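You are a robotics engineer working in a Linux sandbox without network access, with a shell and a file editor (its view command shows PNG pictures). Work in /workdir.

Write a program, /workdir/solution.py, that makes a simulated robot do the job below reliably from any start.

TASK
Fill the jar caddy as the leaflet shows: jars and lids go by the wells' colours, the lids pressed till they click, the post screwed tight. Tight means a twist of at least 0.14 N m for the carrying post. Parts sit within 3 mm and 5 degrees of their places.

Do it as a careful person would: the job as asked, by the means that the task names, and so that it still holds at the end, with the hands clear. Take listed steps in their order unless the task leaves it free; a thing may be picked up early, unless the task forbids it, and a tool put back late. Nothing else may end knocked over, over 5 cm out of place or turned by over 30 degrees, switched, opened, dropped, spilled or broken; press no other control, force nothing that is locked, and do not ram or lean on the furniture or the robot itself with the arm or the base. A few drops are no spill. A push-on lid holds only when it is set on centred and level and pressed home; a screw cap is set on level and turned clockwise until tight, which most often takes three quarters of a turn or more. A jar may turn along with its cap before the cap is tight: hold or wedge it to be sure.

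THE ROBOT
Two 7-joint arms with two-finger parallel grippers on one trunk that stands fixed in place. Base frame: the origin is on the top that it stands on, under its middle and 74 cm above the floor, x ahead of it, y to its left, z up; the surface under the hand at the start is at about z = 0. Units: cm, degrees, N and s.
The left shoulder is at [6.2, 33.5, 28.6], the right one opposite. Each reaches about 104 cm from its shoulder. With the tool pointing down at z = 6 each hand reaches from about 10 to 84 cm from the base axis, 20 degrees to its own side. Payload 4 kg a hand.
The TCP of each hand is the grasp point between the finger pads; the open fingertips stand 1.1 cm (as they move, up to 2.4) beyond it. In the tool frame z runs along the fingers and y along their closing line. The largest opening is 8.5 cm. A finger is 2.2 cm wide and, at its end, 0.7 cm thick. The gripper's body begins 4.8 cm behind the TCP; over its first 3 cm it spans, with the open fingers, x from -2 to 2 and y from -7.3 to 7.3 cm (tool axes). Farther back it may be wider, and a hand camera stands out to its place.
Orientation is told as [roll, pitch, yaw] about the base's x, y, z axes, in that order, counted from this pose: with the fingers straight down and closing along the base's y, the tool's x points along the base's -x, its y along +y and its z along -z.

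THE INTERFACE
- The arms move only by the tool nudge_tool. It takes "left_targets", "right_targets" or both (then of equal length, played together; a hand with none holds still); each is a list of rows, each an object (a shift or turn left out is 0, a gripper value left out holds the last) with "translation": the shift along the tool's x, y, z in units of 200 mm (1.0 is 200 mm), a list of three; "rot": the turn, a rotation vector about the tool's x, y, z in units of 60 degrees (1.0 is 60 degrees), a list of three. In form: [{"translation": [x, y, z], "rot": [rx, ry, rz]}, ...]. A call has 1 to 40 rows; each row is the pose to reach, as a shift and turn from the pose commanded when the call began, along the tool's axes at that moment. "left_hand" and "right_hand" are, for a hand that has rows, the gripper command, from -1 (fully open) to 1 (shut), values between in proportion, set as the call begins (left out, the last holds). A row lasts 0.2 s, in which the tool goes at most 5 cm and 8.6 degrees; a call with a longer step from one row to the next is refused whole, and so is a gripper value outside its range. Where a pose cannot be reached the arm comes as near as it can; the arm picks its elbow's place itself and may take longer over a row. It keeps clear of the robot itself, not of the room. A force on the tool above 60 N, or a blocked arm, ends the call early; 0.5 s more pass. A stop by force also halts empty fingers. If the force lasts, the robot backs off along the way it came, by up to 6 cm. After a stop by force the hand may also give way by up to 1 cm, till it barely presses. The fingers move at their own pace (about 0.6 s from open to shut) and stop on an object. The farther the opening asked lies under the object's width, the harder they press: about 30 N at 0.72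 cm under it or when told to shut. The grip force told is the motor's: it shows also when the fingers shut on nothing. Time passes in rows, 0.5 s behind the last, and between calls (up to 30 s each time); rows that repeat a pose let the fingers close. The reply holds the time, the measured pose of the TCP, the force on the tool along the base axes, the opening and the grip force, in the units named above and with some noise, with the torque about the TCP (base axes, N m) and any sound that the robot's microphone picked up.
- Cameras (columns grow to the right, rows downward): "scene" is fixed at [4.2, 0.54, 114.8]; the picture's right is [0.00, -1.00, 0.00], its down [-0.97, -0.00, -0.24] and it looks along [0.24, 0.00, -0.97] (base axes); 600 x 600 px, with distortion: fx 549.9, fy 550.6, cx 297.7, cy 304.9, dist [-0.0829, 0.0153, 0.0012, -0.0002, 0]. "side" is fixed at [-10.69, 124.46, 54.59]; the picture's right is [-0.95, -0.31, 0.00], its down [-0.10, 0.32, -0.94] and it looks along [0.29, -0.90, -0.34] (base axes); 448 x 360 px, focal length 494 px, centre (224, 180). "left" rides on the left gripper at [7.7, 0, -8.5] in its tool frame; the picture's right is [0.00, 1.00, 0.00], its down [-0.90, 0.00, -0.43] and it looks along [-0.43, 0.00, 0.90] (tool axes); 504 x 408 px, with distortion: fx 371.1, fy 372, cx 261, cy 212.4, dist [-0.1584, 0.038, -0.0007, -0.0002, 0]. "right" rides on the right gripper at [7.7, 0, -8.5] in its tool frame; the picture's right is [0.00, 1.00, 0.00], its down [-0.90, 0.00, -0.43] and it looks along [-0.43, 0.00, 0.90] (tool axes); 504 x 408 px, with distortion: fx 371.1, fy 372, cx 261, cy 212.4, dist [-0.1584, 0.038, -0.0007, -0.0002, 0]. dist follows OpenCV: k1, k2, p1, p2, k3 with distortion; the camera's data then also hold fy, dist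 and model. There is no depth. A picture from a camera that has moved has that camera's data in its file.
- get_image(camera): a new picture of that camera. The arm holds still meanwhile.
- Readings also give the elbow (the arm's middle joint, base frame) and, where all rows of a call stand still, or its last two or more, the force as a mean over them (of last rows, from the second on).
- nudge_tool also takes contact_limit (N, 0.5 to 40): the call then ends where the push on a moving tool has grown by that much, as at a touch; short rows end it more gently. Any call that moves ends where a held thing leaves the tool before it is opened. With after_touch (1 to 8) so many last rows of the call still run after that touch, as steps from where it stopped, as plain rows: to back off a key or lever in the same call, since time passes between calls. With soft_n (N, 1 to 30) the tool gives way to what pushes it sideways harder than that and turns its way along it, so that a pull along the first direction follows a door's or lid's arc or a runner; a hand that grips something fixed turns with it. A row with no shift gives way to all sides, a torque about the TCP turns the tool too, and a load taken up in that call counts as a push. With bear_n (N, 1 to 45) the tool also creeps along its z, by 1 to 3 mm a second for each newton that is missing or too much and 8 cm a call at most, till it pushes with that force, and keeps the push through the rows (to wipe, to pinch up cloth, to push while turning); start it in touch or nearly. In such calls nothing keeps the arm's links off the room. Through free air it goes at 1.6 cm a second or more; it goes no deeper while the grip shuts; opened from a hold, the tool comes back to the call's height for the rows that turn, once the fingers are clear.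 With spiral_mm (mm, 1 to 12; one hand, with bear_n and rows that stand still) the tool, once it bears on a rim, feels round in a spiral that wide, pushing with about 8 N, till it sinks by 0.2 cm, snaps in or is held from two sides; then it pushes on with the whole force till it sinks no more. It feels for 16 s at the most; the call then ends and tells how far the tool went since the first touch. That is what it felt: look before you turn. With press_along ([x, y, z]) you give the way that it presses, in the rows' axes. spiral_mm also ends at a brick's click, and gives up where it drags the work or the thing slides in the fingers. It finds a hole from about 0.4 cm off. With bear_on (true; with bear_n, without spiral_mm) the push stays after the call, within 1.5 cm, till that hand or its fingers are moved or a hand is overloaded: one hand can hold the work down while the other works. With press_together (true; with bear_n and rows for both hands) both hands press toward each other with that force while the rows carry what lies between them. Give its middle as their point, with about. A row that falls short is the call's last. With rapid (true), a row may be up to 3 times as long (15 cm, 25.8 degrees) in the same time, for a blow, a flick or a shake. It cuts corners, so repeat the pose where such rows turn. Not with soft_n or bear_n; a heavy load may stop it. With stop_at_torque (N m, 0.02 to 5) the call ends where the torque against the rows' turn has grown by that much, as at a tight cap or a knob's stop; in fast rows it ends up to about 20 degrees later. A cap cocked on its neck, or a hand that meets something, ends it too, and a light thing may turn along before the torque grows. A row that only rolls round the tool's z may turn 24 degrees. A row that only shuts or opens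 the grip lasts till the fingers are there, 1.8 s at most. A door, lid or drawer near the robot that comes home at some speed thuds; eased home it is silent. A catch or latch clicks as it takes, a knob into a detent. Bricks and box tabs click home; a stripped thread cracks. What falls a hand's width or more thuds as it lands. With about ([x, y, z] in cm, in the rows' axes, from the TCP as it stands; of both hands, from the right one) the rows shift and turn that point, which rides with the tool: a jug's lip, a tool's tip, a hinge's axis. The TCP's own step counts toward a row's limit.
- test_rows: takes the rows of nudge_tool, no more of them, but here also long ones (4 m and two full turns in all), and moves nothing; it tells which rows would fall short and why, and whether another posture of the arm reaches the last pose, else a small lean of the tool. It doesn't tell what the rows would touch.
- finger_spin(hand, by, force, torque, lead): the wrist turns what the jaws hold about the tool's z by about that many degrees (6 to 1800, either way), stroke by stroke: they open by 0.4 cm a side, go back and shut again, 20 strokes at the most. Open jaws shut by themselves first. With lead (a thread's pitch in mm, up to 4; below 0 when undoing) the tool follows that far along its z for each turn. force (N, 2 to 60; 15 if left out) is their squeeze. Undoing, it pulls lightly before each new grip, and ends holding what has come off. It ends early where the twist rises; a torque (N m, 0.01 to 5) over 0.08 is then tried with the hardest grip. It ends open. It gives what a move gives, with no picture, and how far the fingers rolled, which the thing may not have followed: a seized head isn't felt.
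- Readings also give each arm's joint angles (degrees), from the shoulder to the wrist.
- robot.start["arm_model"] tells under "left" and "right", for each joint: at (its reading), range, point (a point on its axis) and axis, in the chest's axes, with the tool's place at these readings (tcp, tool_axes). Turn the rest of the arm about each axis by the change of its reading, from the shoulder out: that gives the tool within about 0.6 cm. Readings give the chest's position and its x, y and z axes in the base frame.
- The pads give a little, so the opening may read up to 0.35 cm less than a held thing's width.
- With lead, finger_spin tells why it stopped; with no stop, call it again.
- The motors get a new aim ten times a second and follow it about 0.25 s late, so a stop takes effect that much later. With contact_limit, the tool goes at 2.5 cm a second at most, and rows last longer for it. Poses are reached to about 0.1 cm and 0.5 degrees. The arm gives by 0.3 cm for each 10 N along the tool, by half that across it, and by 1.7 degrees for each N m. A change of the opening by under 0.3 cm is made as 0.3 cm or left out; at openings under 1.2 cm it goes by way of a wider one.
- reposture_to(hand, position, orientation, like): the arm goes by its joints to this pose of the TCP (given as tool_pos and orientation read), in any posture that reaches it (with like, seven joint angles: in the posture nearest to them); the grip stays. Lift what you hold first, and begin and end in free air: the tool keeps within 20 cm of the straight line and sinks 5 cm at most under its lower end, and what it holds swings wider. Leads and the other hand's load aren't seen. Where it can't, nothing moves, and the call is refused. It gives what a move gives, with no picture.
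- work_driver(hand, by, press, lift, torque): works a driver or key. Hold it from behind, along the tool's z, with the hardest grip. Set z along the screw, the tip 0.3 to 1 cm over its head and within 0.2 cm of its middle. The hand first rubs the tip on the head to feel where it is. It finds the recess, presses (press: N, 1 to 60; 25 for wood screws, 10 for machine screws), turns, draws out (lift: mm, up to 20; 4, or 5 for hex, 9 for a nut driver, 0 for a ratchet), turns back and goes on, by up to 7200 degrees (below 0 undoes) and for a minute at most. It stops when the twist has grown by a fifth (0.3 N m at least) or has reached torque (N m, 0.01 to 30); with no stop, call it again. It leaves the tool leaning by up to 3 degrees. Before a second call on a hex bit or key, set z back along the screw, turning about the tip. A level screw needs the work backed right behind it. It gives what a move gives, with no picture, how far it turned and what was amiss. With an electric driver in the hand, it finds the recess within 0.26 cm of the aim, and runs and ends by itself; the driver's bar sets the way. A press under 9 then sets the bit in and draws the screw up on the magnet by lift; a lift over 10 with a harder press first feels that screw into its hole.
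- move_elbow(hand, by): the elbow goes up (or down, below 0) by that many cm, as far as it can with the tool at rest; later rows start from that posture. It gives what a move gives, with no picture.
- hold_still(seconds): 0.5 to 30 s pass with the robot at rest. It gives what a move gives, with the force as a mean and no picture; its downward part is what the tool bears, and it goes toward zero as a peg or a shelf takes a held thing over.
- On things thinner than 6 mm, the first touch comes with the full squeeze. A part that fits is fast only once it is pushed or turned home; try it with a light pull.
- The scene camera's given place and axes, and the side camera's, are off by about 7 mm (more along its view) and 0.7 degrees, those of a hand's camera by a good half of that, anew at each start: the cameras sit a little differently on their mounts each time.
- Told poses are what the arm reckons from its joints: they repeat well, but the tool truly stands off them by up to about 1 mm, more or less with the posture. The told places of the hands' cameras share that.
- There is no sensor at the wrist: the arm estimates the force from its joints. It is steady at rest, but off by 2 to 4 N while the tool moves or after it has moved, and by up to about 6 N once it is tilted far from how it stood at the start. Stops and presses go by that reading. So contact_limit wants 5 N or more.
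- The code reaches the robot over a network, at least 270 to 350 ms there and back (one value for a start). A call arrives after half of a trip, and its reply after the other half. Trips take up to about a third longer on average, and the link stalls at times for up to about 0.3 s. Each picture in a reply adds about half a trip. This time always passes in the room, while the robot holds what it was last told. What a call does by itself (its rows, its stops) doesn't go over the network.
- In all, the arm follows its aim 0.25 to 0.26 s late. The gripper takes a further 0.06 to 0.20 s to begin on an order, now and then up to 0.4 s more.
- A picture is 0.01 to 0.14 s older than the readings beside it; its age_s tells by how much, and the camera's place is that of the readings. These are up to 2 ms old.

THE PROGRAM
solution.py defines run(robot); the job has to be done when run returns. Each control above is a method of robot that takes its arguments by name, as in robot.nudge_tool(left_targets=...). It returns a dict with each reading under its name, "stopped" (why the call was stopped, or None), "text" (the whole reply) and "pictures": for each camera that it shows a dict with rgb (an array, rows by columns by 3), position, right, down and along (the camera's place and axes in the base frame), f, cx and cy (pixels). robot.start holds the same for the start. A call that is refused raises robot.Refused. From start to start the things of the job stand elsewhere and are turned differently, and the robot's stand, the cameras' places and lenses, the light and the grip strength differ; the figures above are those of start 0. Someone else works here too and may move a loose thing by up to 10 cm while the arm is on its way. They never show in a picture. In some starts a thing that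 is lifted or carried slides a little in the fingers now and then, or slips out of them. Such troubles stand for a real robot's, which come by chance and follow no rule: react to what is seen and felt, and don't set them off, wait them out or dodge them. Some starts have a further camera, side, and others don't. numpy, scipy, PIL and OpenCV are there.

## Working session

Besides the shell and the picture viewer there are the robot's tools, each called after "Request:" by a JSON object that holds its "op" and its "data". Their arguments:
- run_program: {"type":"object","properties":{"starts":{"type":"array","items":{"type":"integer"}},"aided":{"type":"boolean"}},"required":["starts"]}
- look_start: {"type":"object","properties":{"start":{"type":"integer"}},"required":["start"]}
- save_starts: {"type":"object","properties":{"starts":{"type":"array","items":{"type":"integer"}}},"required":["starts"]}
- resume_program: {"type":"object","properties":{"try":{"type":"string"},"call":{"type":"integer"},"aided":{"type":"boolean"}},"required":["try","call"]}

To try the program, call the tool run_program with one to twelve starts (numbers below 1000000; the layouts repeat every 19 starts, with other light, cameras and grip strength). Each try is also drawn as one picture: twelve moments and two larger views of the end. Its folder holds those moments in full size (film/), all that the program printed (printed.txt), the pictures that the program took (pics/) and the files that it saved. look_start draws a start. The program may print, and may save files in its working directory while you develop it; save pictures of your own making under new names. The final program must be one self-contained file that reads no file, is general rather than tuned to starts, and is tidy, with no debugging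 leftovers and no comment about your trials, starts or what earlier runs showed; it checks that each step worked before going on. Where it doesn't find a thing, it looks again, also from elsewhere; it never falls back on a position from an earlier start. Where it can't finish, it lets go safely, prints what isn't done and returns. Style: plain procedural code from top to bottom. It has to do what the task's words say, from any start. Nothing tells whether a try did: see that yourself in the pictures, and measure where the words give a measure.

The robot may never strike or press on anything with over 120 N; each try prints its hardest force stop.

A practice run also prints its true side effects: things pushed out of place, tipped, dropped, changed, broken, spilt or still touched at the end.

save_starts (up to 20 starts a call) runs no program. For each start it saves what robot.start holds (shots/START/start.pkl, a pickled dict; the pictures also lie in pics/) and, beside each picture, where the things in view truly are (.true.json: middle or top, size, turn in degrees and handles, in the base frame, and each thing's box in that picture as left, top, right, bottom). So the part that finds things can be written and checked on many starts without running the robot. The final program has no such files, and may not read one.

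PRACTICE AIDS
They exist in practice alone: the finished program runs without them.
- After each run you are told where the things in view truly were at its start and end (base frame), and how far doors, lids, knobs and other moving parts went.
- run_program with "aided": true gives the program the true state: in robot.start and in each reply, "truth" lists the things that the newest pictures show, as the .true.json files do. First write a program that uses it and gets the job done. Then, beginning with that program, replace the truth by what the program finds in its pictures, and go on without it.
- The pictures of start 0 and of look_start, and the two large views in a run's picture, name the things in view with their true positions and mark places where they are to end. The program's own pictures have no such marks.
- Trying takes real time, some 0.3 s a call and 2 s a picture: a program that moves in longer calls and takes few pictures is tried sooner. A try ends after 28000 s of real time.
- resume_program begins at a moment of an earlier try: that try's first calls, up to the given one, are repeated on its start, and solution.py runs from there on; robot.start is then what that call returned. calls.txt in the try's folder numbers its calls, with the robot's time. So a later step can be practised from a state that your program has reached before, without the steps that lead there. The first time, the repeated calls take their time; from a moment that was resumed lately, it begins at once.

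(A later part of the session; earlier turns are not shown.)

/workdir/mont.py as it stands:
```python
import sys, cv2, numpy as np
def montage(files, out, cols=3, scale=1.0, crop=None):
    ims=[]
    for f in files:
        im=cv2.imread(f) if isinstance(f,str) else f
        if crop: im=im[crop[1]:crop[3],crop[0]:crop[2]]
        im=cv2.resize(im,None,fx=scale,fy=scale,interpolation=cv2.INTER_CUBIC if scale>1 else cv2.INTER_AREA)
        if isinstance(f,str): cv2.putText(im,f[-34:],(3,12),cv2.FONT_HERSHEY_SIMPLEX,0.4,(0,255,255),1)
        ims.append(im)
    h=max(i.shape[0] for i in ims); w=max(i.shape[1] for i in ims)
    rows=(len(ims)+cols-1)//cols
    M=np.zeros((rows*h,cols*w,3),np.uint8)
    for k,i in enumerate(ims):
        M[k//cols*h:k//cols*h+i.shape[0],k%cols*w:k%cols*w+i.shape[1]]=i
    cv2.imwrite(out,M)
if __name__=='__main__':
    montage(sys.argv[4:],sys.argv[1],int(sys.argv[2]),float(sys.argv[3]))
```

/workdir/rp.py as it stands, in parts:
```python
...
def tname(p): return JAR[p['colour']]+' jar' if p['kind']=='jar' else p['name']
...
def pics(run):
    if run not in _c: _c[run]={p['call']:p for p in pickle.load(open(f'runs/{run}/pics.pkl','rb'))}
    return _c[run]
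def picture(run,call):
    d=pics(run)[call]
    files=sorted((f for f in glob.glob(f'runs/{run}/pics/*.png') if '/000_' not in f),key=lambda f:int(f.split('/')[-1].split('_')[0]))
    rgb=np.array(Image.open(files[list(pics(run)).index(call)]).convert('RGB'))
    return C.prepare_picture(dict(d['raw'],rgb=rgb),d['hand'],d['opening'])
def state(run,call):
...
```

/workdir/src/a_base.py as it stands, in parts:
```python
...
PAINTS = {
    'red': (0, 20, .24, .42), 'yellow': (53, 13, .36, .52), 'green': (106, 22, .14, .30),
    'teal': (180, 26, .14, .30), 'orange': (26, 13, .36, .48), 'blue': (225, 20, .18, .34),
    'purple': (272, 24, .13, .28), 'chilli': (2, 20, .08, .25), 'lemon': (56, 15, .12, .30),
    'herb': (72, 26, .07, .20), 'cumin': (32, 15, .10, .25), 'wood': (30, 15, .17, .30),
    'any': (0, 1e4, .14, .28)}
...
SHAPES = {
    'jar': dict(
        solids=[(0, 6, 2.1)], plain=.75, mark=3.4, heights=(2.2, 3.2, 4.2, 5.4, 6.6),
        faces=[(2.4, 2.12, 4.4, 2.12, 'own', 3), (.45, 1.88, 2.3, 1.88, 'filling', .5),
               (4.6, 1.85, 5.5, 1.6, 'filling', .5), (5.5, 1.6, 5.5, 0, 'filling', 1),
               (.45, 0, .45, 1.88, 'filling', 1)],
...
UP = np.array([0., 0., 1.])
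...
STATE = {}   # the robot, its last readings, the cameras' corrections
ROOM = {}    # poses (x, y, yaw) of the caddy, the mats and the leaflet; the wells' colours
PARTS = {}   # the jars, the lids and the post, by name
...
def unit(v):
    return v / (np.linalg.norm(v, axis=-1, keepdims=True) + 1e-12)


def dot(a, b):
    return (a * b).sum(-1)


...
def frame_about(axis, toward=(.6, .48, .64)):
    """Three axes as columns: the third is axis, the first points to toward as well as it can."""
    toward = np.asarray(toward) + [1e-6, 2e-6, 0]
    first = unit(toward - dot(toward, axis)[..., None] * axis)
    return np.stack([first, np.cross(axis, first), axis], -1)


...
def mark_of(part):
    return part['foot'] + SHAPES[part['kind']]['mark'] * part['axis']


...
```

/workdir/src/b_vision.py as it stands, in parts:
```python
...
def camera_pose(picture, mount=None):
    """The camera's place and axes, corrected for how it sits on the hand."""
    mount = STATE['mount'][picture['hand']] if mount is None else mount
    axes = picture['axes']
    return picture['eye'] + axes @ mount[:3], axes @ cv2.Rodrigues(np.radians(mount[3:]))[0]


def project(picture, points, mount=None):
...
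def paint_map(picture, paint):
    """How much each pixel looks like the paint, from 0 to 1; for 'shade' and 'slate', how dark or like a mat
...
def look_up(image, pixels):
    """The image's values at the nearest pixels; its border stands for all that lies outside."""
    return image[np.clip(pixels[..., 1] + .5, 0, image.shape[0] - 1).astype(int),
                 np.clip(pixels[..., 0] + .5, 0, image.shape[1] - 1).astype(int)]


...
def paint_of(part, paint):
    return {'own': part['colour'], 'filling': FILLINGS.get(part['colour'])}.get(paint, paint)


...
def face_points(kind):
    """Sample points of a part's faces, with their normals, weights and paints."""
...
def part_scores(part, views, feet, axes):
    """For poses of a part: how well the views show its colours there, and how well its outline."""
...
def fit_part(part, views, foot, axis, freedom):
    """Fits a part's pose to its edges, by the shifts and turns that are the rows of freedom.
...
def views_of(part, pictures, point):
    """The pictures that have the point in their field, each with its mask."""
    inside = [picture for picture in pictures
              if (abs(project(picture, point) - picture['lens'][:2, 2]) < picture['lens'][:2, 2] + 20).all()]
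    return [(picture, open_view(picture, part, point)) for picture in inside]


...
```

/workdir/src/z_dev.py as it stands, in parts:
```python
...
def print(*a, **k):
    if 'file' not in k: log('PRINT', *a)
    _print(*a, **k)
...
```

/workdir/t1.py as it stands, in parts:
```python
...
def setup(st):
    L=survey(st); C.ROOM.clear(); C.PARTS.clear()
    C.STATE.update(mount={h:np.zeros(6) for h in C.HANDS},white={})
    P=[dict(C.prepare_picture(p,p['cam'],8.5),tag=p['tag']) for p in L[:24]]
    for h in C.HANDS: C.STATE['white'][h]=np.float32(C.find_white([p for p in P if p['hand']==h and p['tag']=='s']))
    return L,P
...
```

View /workdir/v/a.png

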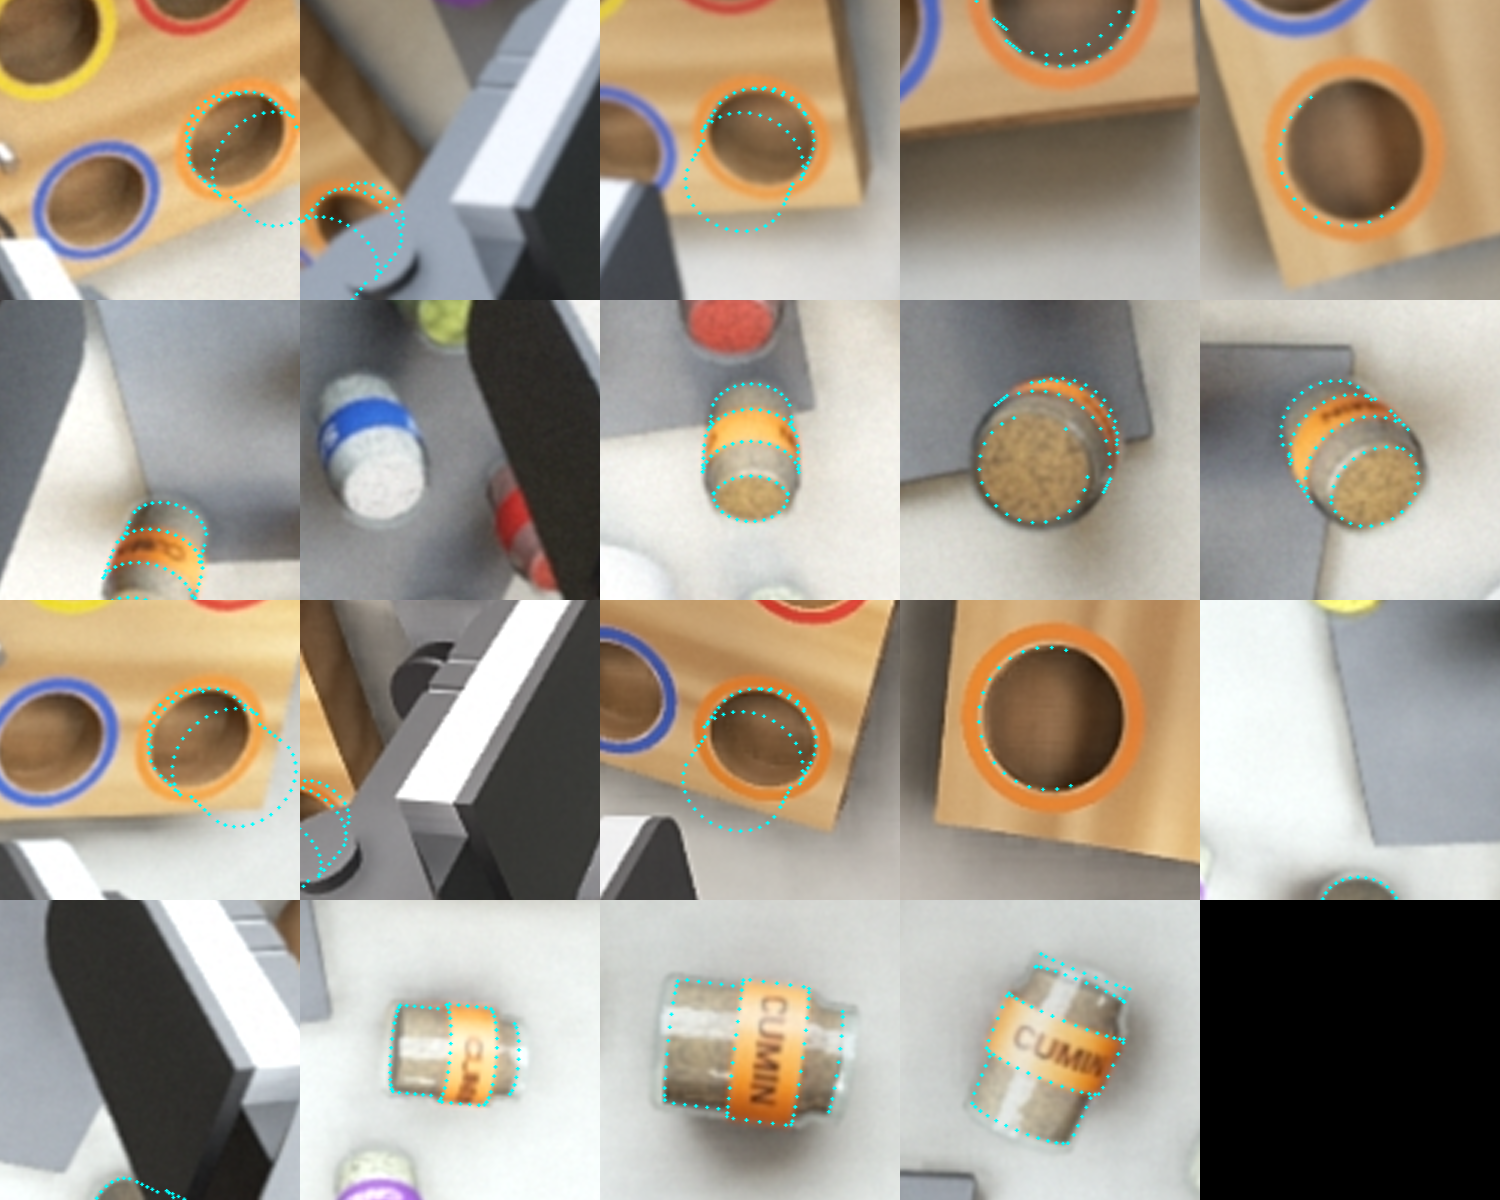

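```bash
cd /workdir && cat > sv.py <<'E'
# survey data sets with truth-consistent poses: old exploratory runs and the newer full runs
from rp import *
import t1, dl
def load(key):
    if isinstance(key,int):
        L,P=t1.setup(key); room,mount=pickle.load(open('room.pkl','rb'))[key]; C.ROOM.update(room); C.STATE['mount']=mount
        C.PARTS.update(pickle.load(open('world.pkl','rb'))[key][0]); C.STATE['held']=None
        return [p for p in P if p['tag']=='s'],{t['name']:t for p in L for t in p['truth']}
    calls=list(pics(key)); first=[c for c in calls if pics(key)[c]['PARTS']['red lid']['foot'] is not None][0]
    state(key,first); P=[picture(key,c) for c in calls[:16]]
    return P,{n:t for c in calls[:24] for n,t in pics(key)[c]['truth'].items()}
KEYS=dl.STARTS+['014_start0','014_start33']+[f'015_start{k}' for k in range(1,7)]
E
cat > u7.py <<'E'
from sv import *
def one(key):
    P,T=load(key); out={}
    for n,p in C.PARTS.items():
        t=T.get(tname(p))
        if p['foot'] is None or t and np.linalg.norm(C.mark_of(p)-t['centre'])>2: continue
        V=C.views_of(p,P,C.mark_of(p)); ag=C.fit_part(p,V,p['foot'],p['axis'],np.eye(6))[0]; sc=C.part_scores(p,V,p['foot'][None],p['axis'][None])[:,0]
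        local,normals,areas,paints=C.face_points(p['kind']); S={}
        for pic,m in V:
            eye=C.camera_pose(pic)[0]; F=C.frame_about(p['axis'],eye-p['foot']); X=p['foot']+local@F.T; u=C.project(pic,X)
            ok=(C.dot(normals@F.T,C.unit(eye-X))>.4)&(C.look_up(m,u)>0)
            for pa in set(paints):
                if pa!='metal': S.setdefault(C.paint_of(p,pa),[]).append(np.c_[C.look_up(pic['maps']['hue'],u),C.look_up(pic['maps']['saturation'],u),C.look_up(C.paint_map(pic,C.paint_of(p,pa)),u)][ok&(paints==pa)])
        out[n]=(ag,*sc,{k:np.vstack(v) for k,v in S.items()})
    return out
from multiprocessing import Pool
R=Pool(2).map(one,KEYS); pickle.dump(R,open('v/col.pkl','wb'))
for n in R[0]:
    A=np.array([r[n][:3] for r in R if n in r]); s=A[:,0]*np.sqrt(A[:,1])/C.SHAPES[n.split()[-1]]['plain']
    o=f"{n:11s} agree {np.percentile(A[:,0],[0,50])} col {np.percentile(A[:,1],[0,50])} outl {np.percentile(A[:,2],[0,50])} sure {np.percentile(s,[0,10,50])}"
    for k in R[0][n][3]:
        v=np.vstack([r[n][3][k] for r in R if n in r]); h=C.PAINTS.get(k,(0,))[0]
        o+=f" | {k} h{(np.percentile((v[:,0]-h+180)%360-180,[10,50,90])+h).round()} s{np.percentile(v[:,1],[10,50,90])}"
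    print(o)
E
time python u7.py
```

```text
red jar     agree [0.779 0.84 ] col [0.633 0.858] outl [0.516 0.55 ] sure [0.891 0.971 1.022] | chilli h[-2.  4.  6.] s[0.21  0.499 0.548] | red h[-2.  1.  3.] s[0.423 0.573 0.656]
yellow jar  agree [0.782 0.888] col [0.272 0.82 ] outl [0.38  0.561] sure [0.57  0.821 1.058] | lemon h[53. 56. 64.] s[0.245 0.433 0.515] | yellow h[51. 55. 60.] s[0.456 0.67  0.732]
green jar   agree [0.772 0.822] col [0.411 0.822] outl [0.467 0.502] sure [0.703 0.903 0.982] | herb h[66. 70. 91.] s[0.162 0.325 0.379] | green h[ 98. 104. 110.] s[0.366 0.433 0.479]
teal jar    agree [0.768 0.799] col [0.4   0.752] outl [0.439 0.494] sure [0.652 0.874 0.928] | herb h[ 65.  71. 138.] s[0.074 0.225 0.292] | teal h[173. 181. 186.] s[0.347 0.493 0.599]
orange jar  agree [0.804 0.866] col [0.447 0.735] outl [0.374 0.539] sure [0.806 0.837 0.974] | cumin h[30. 35. 40.] s[0.098 0.302 0.365] | orange h[23. 28. 35.] s[0.503 0.58  0.634]
blue jar    agree [0.742 0.784] col [0.725 0.823] outl [0.477 0.534] sure [0.861 0.907 0.948] | pale h[-155. -139.  -46.] s[0.017 0.046 0.163] | blue h[224. 226. 228.] s[0.303 0.458 0.574]
black jar   agree [0.677 0.789] col [0.676 0.879] outl [0.304 0.494] sure [0.78  0.874 0.974] | black h[-134.    7.   32.] s[0.019 0.053 0.111]
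purple jar  agree [0.753 0.814] col [0.485 0.768] outl [0.363 0.474] sure [0.79  0.87  0.925] | pale h[-88.  58.  97.] s[0.034 0.066 0.108] | purple h[261. 269. 277.] s[0.284 0.377 0.433]
red lid     agree [0.734 0.965] col [0.909 0.921] outl [0.597 0.736] sure [0.788 0.967 1.025] | red h[0. 2. 3.] s[0.533 0.627 0.663]
yellow lid  agree [0.712 0.868] col [0.764 0.875] outl [0.704 0.787] sure [0.743 0.828 0.896] | yellow h[48. 51. 55.] s[0.5   0.676 0.767]
green lid   agree [0.743 0.951] col [0.788 0.912] outl [0.626 0.693] sure [0.778 0.921 1.012] | green h[103. 107. 112.] s[0.382 0.471 0.504]
teal lid    agree [0.772 0.892] col [0.916 0.94 ] outl [0.646 0.69 ] sure [0.824 0.893 0.963] | teal h[179. 181. 183.] s[0.433 0.578 0.639]
orange lid  agree [0.778 0.921] col [0.419 0.843] outl [0.677 0.777] sure [0.56  0.868 0.925] | orange h[22. 29. 33.] s[0.497 0.607 0.666]
blue lid    agree [0.812 0.941] col [0.89  0.937] outl [0.647 0.722] sure [0.875 0.939 1.017] | blue h[222. 224. 227.] s[0.469 0.558 0.588]
black lid   agree [0.825 0.939] col [0.931 0.957] outl [0.585 0.665] sure [0.896 0.944 1.023] | black h[-128.  -67.    7.] s[0.02  0.035 0.067]
purple lid  agree [0.642 0.855] col [0.703 0.91 ] outl [0.555 0.65 ] sure [0.674 0.859 0.898] | purple h[268. 273. 280.] s[0.319 0.392 0.433]
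post        agree [0.554 0.737] col [0.7   0.817] outl [0.292 0.353] sure [0.805 1.039 1.153] | wood h[27. 30. 34.] s[0.251 0.345 0.418]
real	1m4.512s
user	1m53.807s
sys	0m1.467s
```

```bash
cd /workdir && cat > u8.py <<'E'
from sv import *
R=pickle.load(open('v/col.pkl','rb'))
for key,r in zip(KEYS,R):
    for n,(ag,col,out,S) in r.items():
        if col<.55: print(key,n,f'{ag:.2f} {col:.2f}',*[f"| {k} h{np.percentile(v[:,0],[10,50,90]).round()} s{np.percentile(v[:,1],[10,50,90]).round(2)} {v[:,2].mean():.2f}" for k,v in S.items()])
P,T=load('015_start4'); p=C.PARTS['orange jar']; print(C.STATE['white'])
f=np.array([18.75,22.25,.8]); V=C.views_of(p,P,f)
for pic,m in V:
    eye=C.camera_pose(pic)[0]; F=C.frame_about(C.UP,eye-f); u=C.project(pic,f+np.array([[2.1,0,3],[2.1,0,3.9],[0,0,5.5],[1.9,0,1.4]])@F.T); C.paint_map(pic,'orange')
    print(C.look_up(m,u),C.look_up(pic['maps']['hue'],u).round(),C.look_up(pic['maps']['saturation'],u).round(2),C.look_up(pic['rgb'],u)[0],C.part_scores(p,[(pic,m)],f[None],C.UP[None]).T)
print(C.fit_part(p,V,f,C.UP,np.eye(6)),C.part_scores(p,V,f[None],C.UP[None]).T)
E
python u8.py
```

```text
21 orange lid 0.78 0.42 | orange h[38. 41. 49.] s[0.4  0.45 0.48] 0.46
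23 yellow jar 0.80 0.53 | lemon h[59. 68. 75.] s[0.22 0.29 0.37] 0.65 | yellow h[52. 61. 74.] s[0.26 0.61 0.72] 0.53
23 orange jar 0.87 0.48 | cumin h[34. 40. 42.] s[0.08 0.29 0.32] 0.57 | orange h[25. 35. 38.] s[0.4  0.47 0.57] 0.61
28 yellow jar 0.91 0.49 | lemon h[51. 57. 62.] s[0.17 0.27 0.4 ] 0.66 | yellow h[54. 58. 60.] s[0.34 0.47 0.69] 0.54
28 orange jar 0.94 0.45 | cumin h[32. 38. 41.] s[0.09 0.15 0.22] 0.31 | orange h[29. 34. 36.] s[0.41 0.51 0.6 ] 0.66
31 yellow jar 0.85 0.41 | lemon h[60. 63. 73.] s[0.16 0.29 0.38] 0.60 | yellow h[55. 60. 64.] s[0.24 0.38 0.65] 0.39
31 teal jar 0.80 0.50 | herb h[-172.   95.  124.] s[0.12 0.17 0.22] 0.25 | teal h[-175. -174. -170.] s[0.47 0.55 0.69] 0.93
31 orange jar 0.86 0.51 | cumin h[31. 41. 52.] s[0.03 0.22 0.25] 0.43 | orange h[24. 33. 38.] s[0.44 0.54 0.59] 0.70
015_start4 yellow jar 0.82 0.27 | lemon h[69. 76. 99.] s[0.11 0.24 0.33] 0.22 | yellow h[55. 68. 92.] s[0.16 0.43 0.67] 0.36
015_start4 green jar 0.82 0.41 | herb h[ 91.  97. 140.] s[0.14 0.22 0.25] 0.30 | green h[109. 122. 131.] s[0.35 0.4  0.47] 0.60
015_start4 teal jar 0.77 0.40 | herb h[-165.  121.  152.] s[0.13 0.16 0.22] 0.02 | teal h[-175. -167. -163.] s[0.44 0.53 0.61] 0.79
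015_start4 purple jar 0.85 0.48 | pale h[-152. -149. -140.] s[0.12 0.16 0.21] 0.69 | purple h[-107. -106. -105.] s[0.45 0.46 0.49] 0.57
{'left': array([0.991, 0.883, 0.722], dtype=float32), 'right': array([1.003, 1.015, 1.006], dtype=float32)}
[0 0 0 0] [-141. -144. -142. -142.] [0.1  0.14 0.16 0.08] [151. 140. 125.] [[0. 0.]]
[1 1 0 1] [  30.   33. -175. -143.] [0.54 0.47 0.04 0.12] [188. 109.  40.] [[0.31  0.335]]
[0 0 0 0] [-141. -140. -140. -139.] [0.24 0.24 0.24 0.25] [107. 112. 114.] [[0. 0.]]
[1 1 1 1] [  42.   48.   46. -148.] [0.39 0.26 0.19 0.09] [253. 191.  96.] [[0.129 0.474]]
[1 1 1 1] [24. 25. 42. 16.] [0.36 0.42 0.18 0.18] [187. 122.  74.] [[0.257 0.483]]
[1 1 1 1] [  32.   37.   46. -144.] [0.49 0.49 0.18 0.1 ] [214. 135.  57.] [[0.241 0.485]]
(np.float64(0.8661971830985915), array([18.806, 22.303,  0.694]), array([-0.025,  0.012,  1.   ])) [[0.262 0.521]]
```

```bash
cd /workdir; ls; wc -l src/*; cat build.py; cat src/a_base.py
```

```text
build.py
cal0.npy
cal0.py
cal1.pkl
cal1.py
clean.py
col1.pkl
col1.py
cover.py
dl.py
ed.py
kin.py
leaf.py
leaf2.py
lg.py
m1.py
m2.py
mont.py
pics
room.pkl
rp.py
runs
shots
solution.py
src
start0
sv.py
t1.py
t2.py
t3.py
t4.py
t5.py
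t6.py
t7.py
t8.py
t9.py
u1.py
u2.py
u3.py
u4.py
u5.py
u6.py
u7.py
u8.py
v
world.pkl
xlib.py
  181 src/a_base.py
   58 src/arm0.py
  593 src/b_vision.py
  252 src/c_plan.py
  230 src/d_move.py
  283 src/e_task.py
   51 src/z_dev.py
 1648 total
import sys,glob
parts=sorted(glob.glob('/workdir/src/[a-y]_*.py'))
text=''.join(open(p).read() for p in parts).rstrip()+'\n'
open('/workdir/clean.py','w').write(text)
if len(sys.argv)>1:
    open('/workdir/solution.py','w').write(text+''.join(open('/workdir/src/'+a).read() for a in sys.argv[1:] if a!='final'))
"""Fills the jar caddy: the jars, then the lids, then the carrying post.

Lengths are in cm, angles in degrees and forces in N. Every part is a body of
revolution, whose pose is the middle of its foot and the direction of its axis.
"""
from functools import cache

import cv2
import numpy as np
from scipy.optimize import least_squares, linear_sum_assignment
from scipy.spatial.transform import Rotation

# The leaflet's order, for the jars and again for the lids.
COLOURS = ('red', 'yellow', 'green', 'teal', 'orange', 'blue', 'black', 'purple')
FILLINGS = dict(zip(COLOURS, ('chilli', 'lemon', 'herb', 'herb', 'cumin', 'pale', 'black', 'pale')))
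# Hue, its spread, and the saturations between which a paint begins to count.
PAINTS = {
    'red': (0, 20, .24, .42), 'yellow': (53, 13, .36, .52), 'green': (106, 22, .14, .30),
    'teal': (180, 26, .14, .30), 'orange': (26, 13, .36, .48), 'blue': (225, 20, .18, .34),
    'purple': (272, 24, .13, .28), 'chilli': (2, 20, .08, .25), 'lemon': (56, 15, .12, .30),
    'herb': (72, 26, .07, .20), 'cumin': (32, 15, .10, .25), 'wood': (30, 15, .17, .30),
    'any': (0, 1e4, .14, .28)}

# solids: cylinders (from, to, radius) along the axis, for keeping clear.
# faces: cones (from, radius, to, radius, paint, weight), for recognising.
# rims: circles (station, radius, paint, side on which the body lies, what ends there).
# sides: cones (from, radius, to, radius, paint) whose flanks show as edges.
# mark: the station of the patch of colour that catches the eye; heights: where that patch is sought.
# plain: the match that a part in plain sight reaches.
SHAPES = {
    'jar': dict(
        solids=[(0, 6, 2.1)], plain=.75, mark=3.4, heights=(2.2, 3.2, 4.2, 5.4, 6.6),
        faces=[(2.4, 2.12, 4.4, 2.12, 'own', 3), (.45, 1.88, 2.3, 1.88, 'filling', .5),
               (4.6, 1.85, 5.5, 1.6, 'filling', .5), (5.5, 1.6, 5.5, 0, 'filling', 1),
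               (.45, 0, .45, 1.88, 'filling', 1)],
        rims=[(2.4, 2.12, 'own', 1, 'band'), (4.4, 2.12, 'own', -1, 'band'),
              (5.5, 1.6, 'filling', -1, 'sunk'),
              (6, 1.7, 'filling', -1, 'mouth'), (.45, 1.88, 'filling', 1, 'body')],
        sides=[(2.6, 2.12, 4.25, 2.12, 'own'), (.7, 1.88, 2.1, 1.88, 'filling')]),
    'lid': dict(
        solids=[(0, 1.6, 2.3)], plain=.9, mark=.8, heights=(1.2, 2.2, 3.2, 4.4, 6, 8),
        faces=[(0, 2.26, 1.5, 2.26, 'own', 1), (1.6, 2.2, 1.6, 0, 'own', 1), (0, 0, 0, 2.2, 'own', 1)],
        rims=[(.05, 2.26, 'own', 1, 'body'), (1.48, 2.25, 'own', -1, 'body')],
        sides=[(.2, 2.27, 1.3, 2.27, 'own')]),
    'post': dict(
        solids=[(0, 1.7, 1.1), (1.7, 8.4, .6), (8.4, 11.2, 1.7)], plain=.58, mark=10, heights=(1.7, 2.6, 5, 8, 11, 14),
        faces=[(8.4, .65, 9.2, 1.7, 'own', 1), (9.2, 1.7, 10.9, 1.7, 'own', 1), (10.9, 1.7, 11.15, 1.45, 'own', 1),
               (11.15, 1.45, 11.15, 0, 'own', 1), (0, 1.1, 1.5, 1.1, 'metal', 1.5), (2, .6, 8.3, .6, 'metal', 1.5)],
        rims=[(0, 1.1, 'metal', 1, 'body'), (1.5, 1.1, 'metal', -1, 'disc'), (8.4, .65, 'own', 1, 'body'),
              (9.2, 1.7, 'own', 1, 'body'), (10.9, 1.7, 'own', -1, 'body'), (11.15, 1.45, 'own', -1, 'body')],
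        sides=[(.2, 1.1, 1.3, 1.1, 'metal'), (2.4, .6, 5.1, .6, 'metal'), (5.4, .6, 8, .6, 'metal'),
               (9.4, 1.7, 10.7, 1.7, 'own')])}

CADDY_HALF, CADDY_TOP, STUD_TOP, RING_RADIUS, WELL_RADIUS = (13.2, 7.4), 3.1, 4.5, 2.79, 2.2
WELLS = np.array([(x, y, CADDY_TOP) for y in (4.1, -4.1) for x in (9.6, 3.2, -3.2, -9.6)])
SEATS = {'jar': 1.3, 'lid': 6.35, 'post': 3.6}   # the height of a part's foot when it has been set in
ENTRIES = {'jar': 1.8, 'lid': .95, 'post': .9}   # how far a part sinks to there from where it meets the rim
MAT_HALF, MAT_TOP, MAT_PIN = (13.85, 12.95), .8, (9, -8.5)
LEAFLET_HALF, LEAFLET_LENGTH, LEAFLET_SLOPE = 21, 30.2, np.array([.5, 0, .866])
SILL_BEHIND, SILL_TOP, WALL_BEHIND = 14, 21, 20   # from the leaflet's foot

HANDS = {'left': 1, 'right': -1}
SHOULDERS = {hand: np.array([6, 33 * side, 28.58]) for hand, side in HANDS.items()}
JOINT_SIGNS = {'left': np.array([-1, 1, 1, 1, 1, 1, 1]), 'right': np.array([1, 1, -1, 1, -1, 1, -1])}
JOINT_LIMITS = np.array([175, 126, 175, 145, 175, 117, 175])
UPPER_ARM, FOREARM, WRIST_TO_TCP = 42.08, 31.44, 30.95
CAMERA_AT, CAMERA_ALONG = np.array([7.7, 0, -8.5]), np.array([-.4315, 0, .9021])
TOOL_DOWN = np.diag([-1., 1., -1.])
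UP = np.array([0., 0., 1.])
SLIDING = np.eye(6)[[0, 1, 5]]   # the shifts and the turn of a thing that stays on the ground
HOVER_HEIGHT = 17
PICK_SLACKS, PUT_SLACKS = (2.2, 1.5, .9), (1.2, .7)   # by how much the fingers open wider than a part

# Places of the left hand's camera with the hand's yaw and pitch; the right hand mirrors them.
SURVEY = [((24, 56, 38), 195, 8), ((36, 62, 40), 265, 5), ((56, 50, 42), 195, 10), ((54, 16, 42), 170, 5),
          ((24, 15, 38), 170, 6), ((33, 6, 40), 90, 0), ((44, 36, 40), 75, 3), ((36, 12, 38), 15, 0)]
WIDER_SURVEY = [((42, 0, 44), 0, -5), ((44, 40, 44), 80, -12), ((26, 8, 42), 130, 10), ((22, 66, 42), 200, 5),
                ((30, 72, 42), 290, 0), ((42, 52, 44), 100, 0)]

STATE = {}   # the robot, its last readings, the cameras' corrections
ROOM = {}    # poses (x, y, yaw) of the caddy, the mats and the leaflet; the wells' colours
PARTS = {}   # the jars, the lids and the post, by name


class Trouble(Exception):
    """A step didn't work out."""


# ---------------------------------------------------------------- geometry

def unit(v):
    return v / (np.linalg.norm(v, axis=-1, keepdims=True) + 1e-12)


def dot(a, b):
    return (a * b).sum(-1)


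def angle_between(a, b):
    return np.degrees(np.arccos(np.clip(dot(a, b), -1, 1)))


def circle(count):
    angles = np.linspace(0, 2 * np.pi, count, endpoint=False)
    return np.stack([np.cos(angles), np.sin(angles), 0 * angles], -1)


def frame_about(axis, toward=(.6, .48, .64)):
    """Three axes as columns: the third is axis, the first points to toward as well as it can."""
    toward = np.asarray(toward) + [1e-6, 2e-6, 0]
    first = unit(toward - dot(toward, axis)[..., None] * axis)
    return np.stack([first, np.cross(axis, first), axis], -1)


def from_flat(pose, local):
    """Points of a thing that stands at (x, y, yaw), in the base frame."""
    x, y, yaw = np.moveaxis(np.asarray(pose, float)[..., None], -2, 0)
    c, s = np.cos(np.radians(yaw)), np.sin(np.radians(yaw))
    a, b, z = np.atleast_2d(local).T
    return np.stack([x + c * a - s * b, y + s * a + c * b, z + 0 * x], -1)


def to_flat(pose, points):
    c, s = np.cos(np.radians(pose[2])), np.sin(np.radians(pose[2]))
    return (points - [pose[0], pose[1], 0]) @ np.array([[c, -s, 0], [s, c, 0], [0, 0, 1]])


def inside_by(pose, half, points):
    """How far points lie within a rectangle's outline; below 0 outside it."""
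    return (half - abs(to_flat(pose, points)[..., :2])).min(-1)


def ground_height(points):
    height = np.zeros(points.shape[:-1])
    for mat in ROOM.get('mats', []):
        height[inside_by(mat, MAT_HALF, points) > 0] = MAT_TOP
    if 'caddy' in ROOM:
        height[inside_by(ROOM['caddy'], CADDY_HALF, points) > 0] = CADDY_TOP
        to_wells = np.linalg.norm(to_flat(ROOM['caddy'], points)[..., None, :2] - WELLS[:, :2], axis=-1)
        height[to_wells.min(-1) < WELL_RADIUS + .3] = SEATS['jar']
    return height


def layout_middle():
    return np.mean([pose[1] for pose in ROOM['mats'] + [ROOM['caddy']]])


def rim_points(kind, foot, axis, count=12):
    """Points round both ends of each of a part's cylinders."""
    local = np.concatenate([radius * circle(count) + station * UP
                            for low, high, radius in SHAPES[kind]['solids'] for station in (low, high)])
    return foot[..., None, :] + local @ np.swapaxes(frame_about(axis), -1, -2)


def mark_of(part):
    return part['foot'] + SHAPES[part['kind']]['mark'] * part['axis']


def finger_tip(opening):
    """How far the fingertips stand beyond the TCP; they swing on an arc."""
    return np.sqrt(5.7 ** 2 - (opening / 2 - .6) ** 2) - 3.3


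def box_points(low, high, step):
    counts = [int(np.ceil((b - a) / step)) + 1 for a, b in zip(low, high)]
    grid = np.stack(np.meshgrid(*map(np.linspace, low, high, counts)), -1).reshape(-1, 3)
    return grid[np.isclose(grid, low).any(1) | np.isclose(grid, high).any(1)]


def finger_pieces(opening):
    """Pad, finger, knuckle and outer link of both fingers, as points in the tool's axes."""
    y, tip = opening / 2, finger_tip(opening)
    pieces = [box_points((-1.1, y, tip - 3.75), (1.1, y + .75, tip), .75),
              box_points((-.8, y + .7, tip - 4), (.8, y + 1.25, tip - .6), .9),
              np.concatenate([box_points((-1.5, y + .5, z), (1.5, y + 1.3 + 1.8 * k, z + .01), 1)
                              for k, z in ((0, tip - 3.4), (.5, tip - 4.1), (1, tip - 4.8))]),
              np.concatenate([box_points((-1.9, 0, z), (1.9, y + 3.1 + k * (3.9 - y) * .85, z + .01), 1.3)
                              for k, z in ((0, min(tip - 5.8, -4.8)), (.5, -6), (1, -7.5), (1, -9))])]
    return pieces + [piece * [1, -1, 1] for piece in pieces]
```

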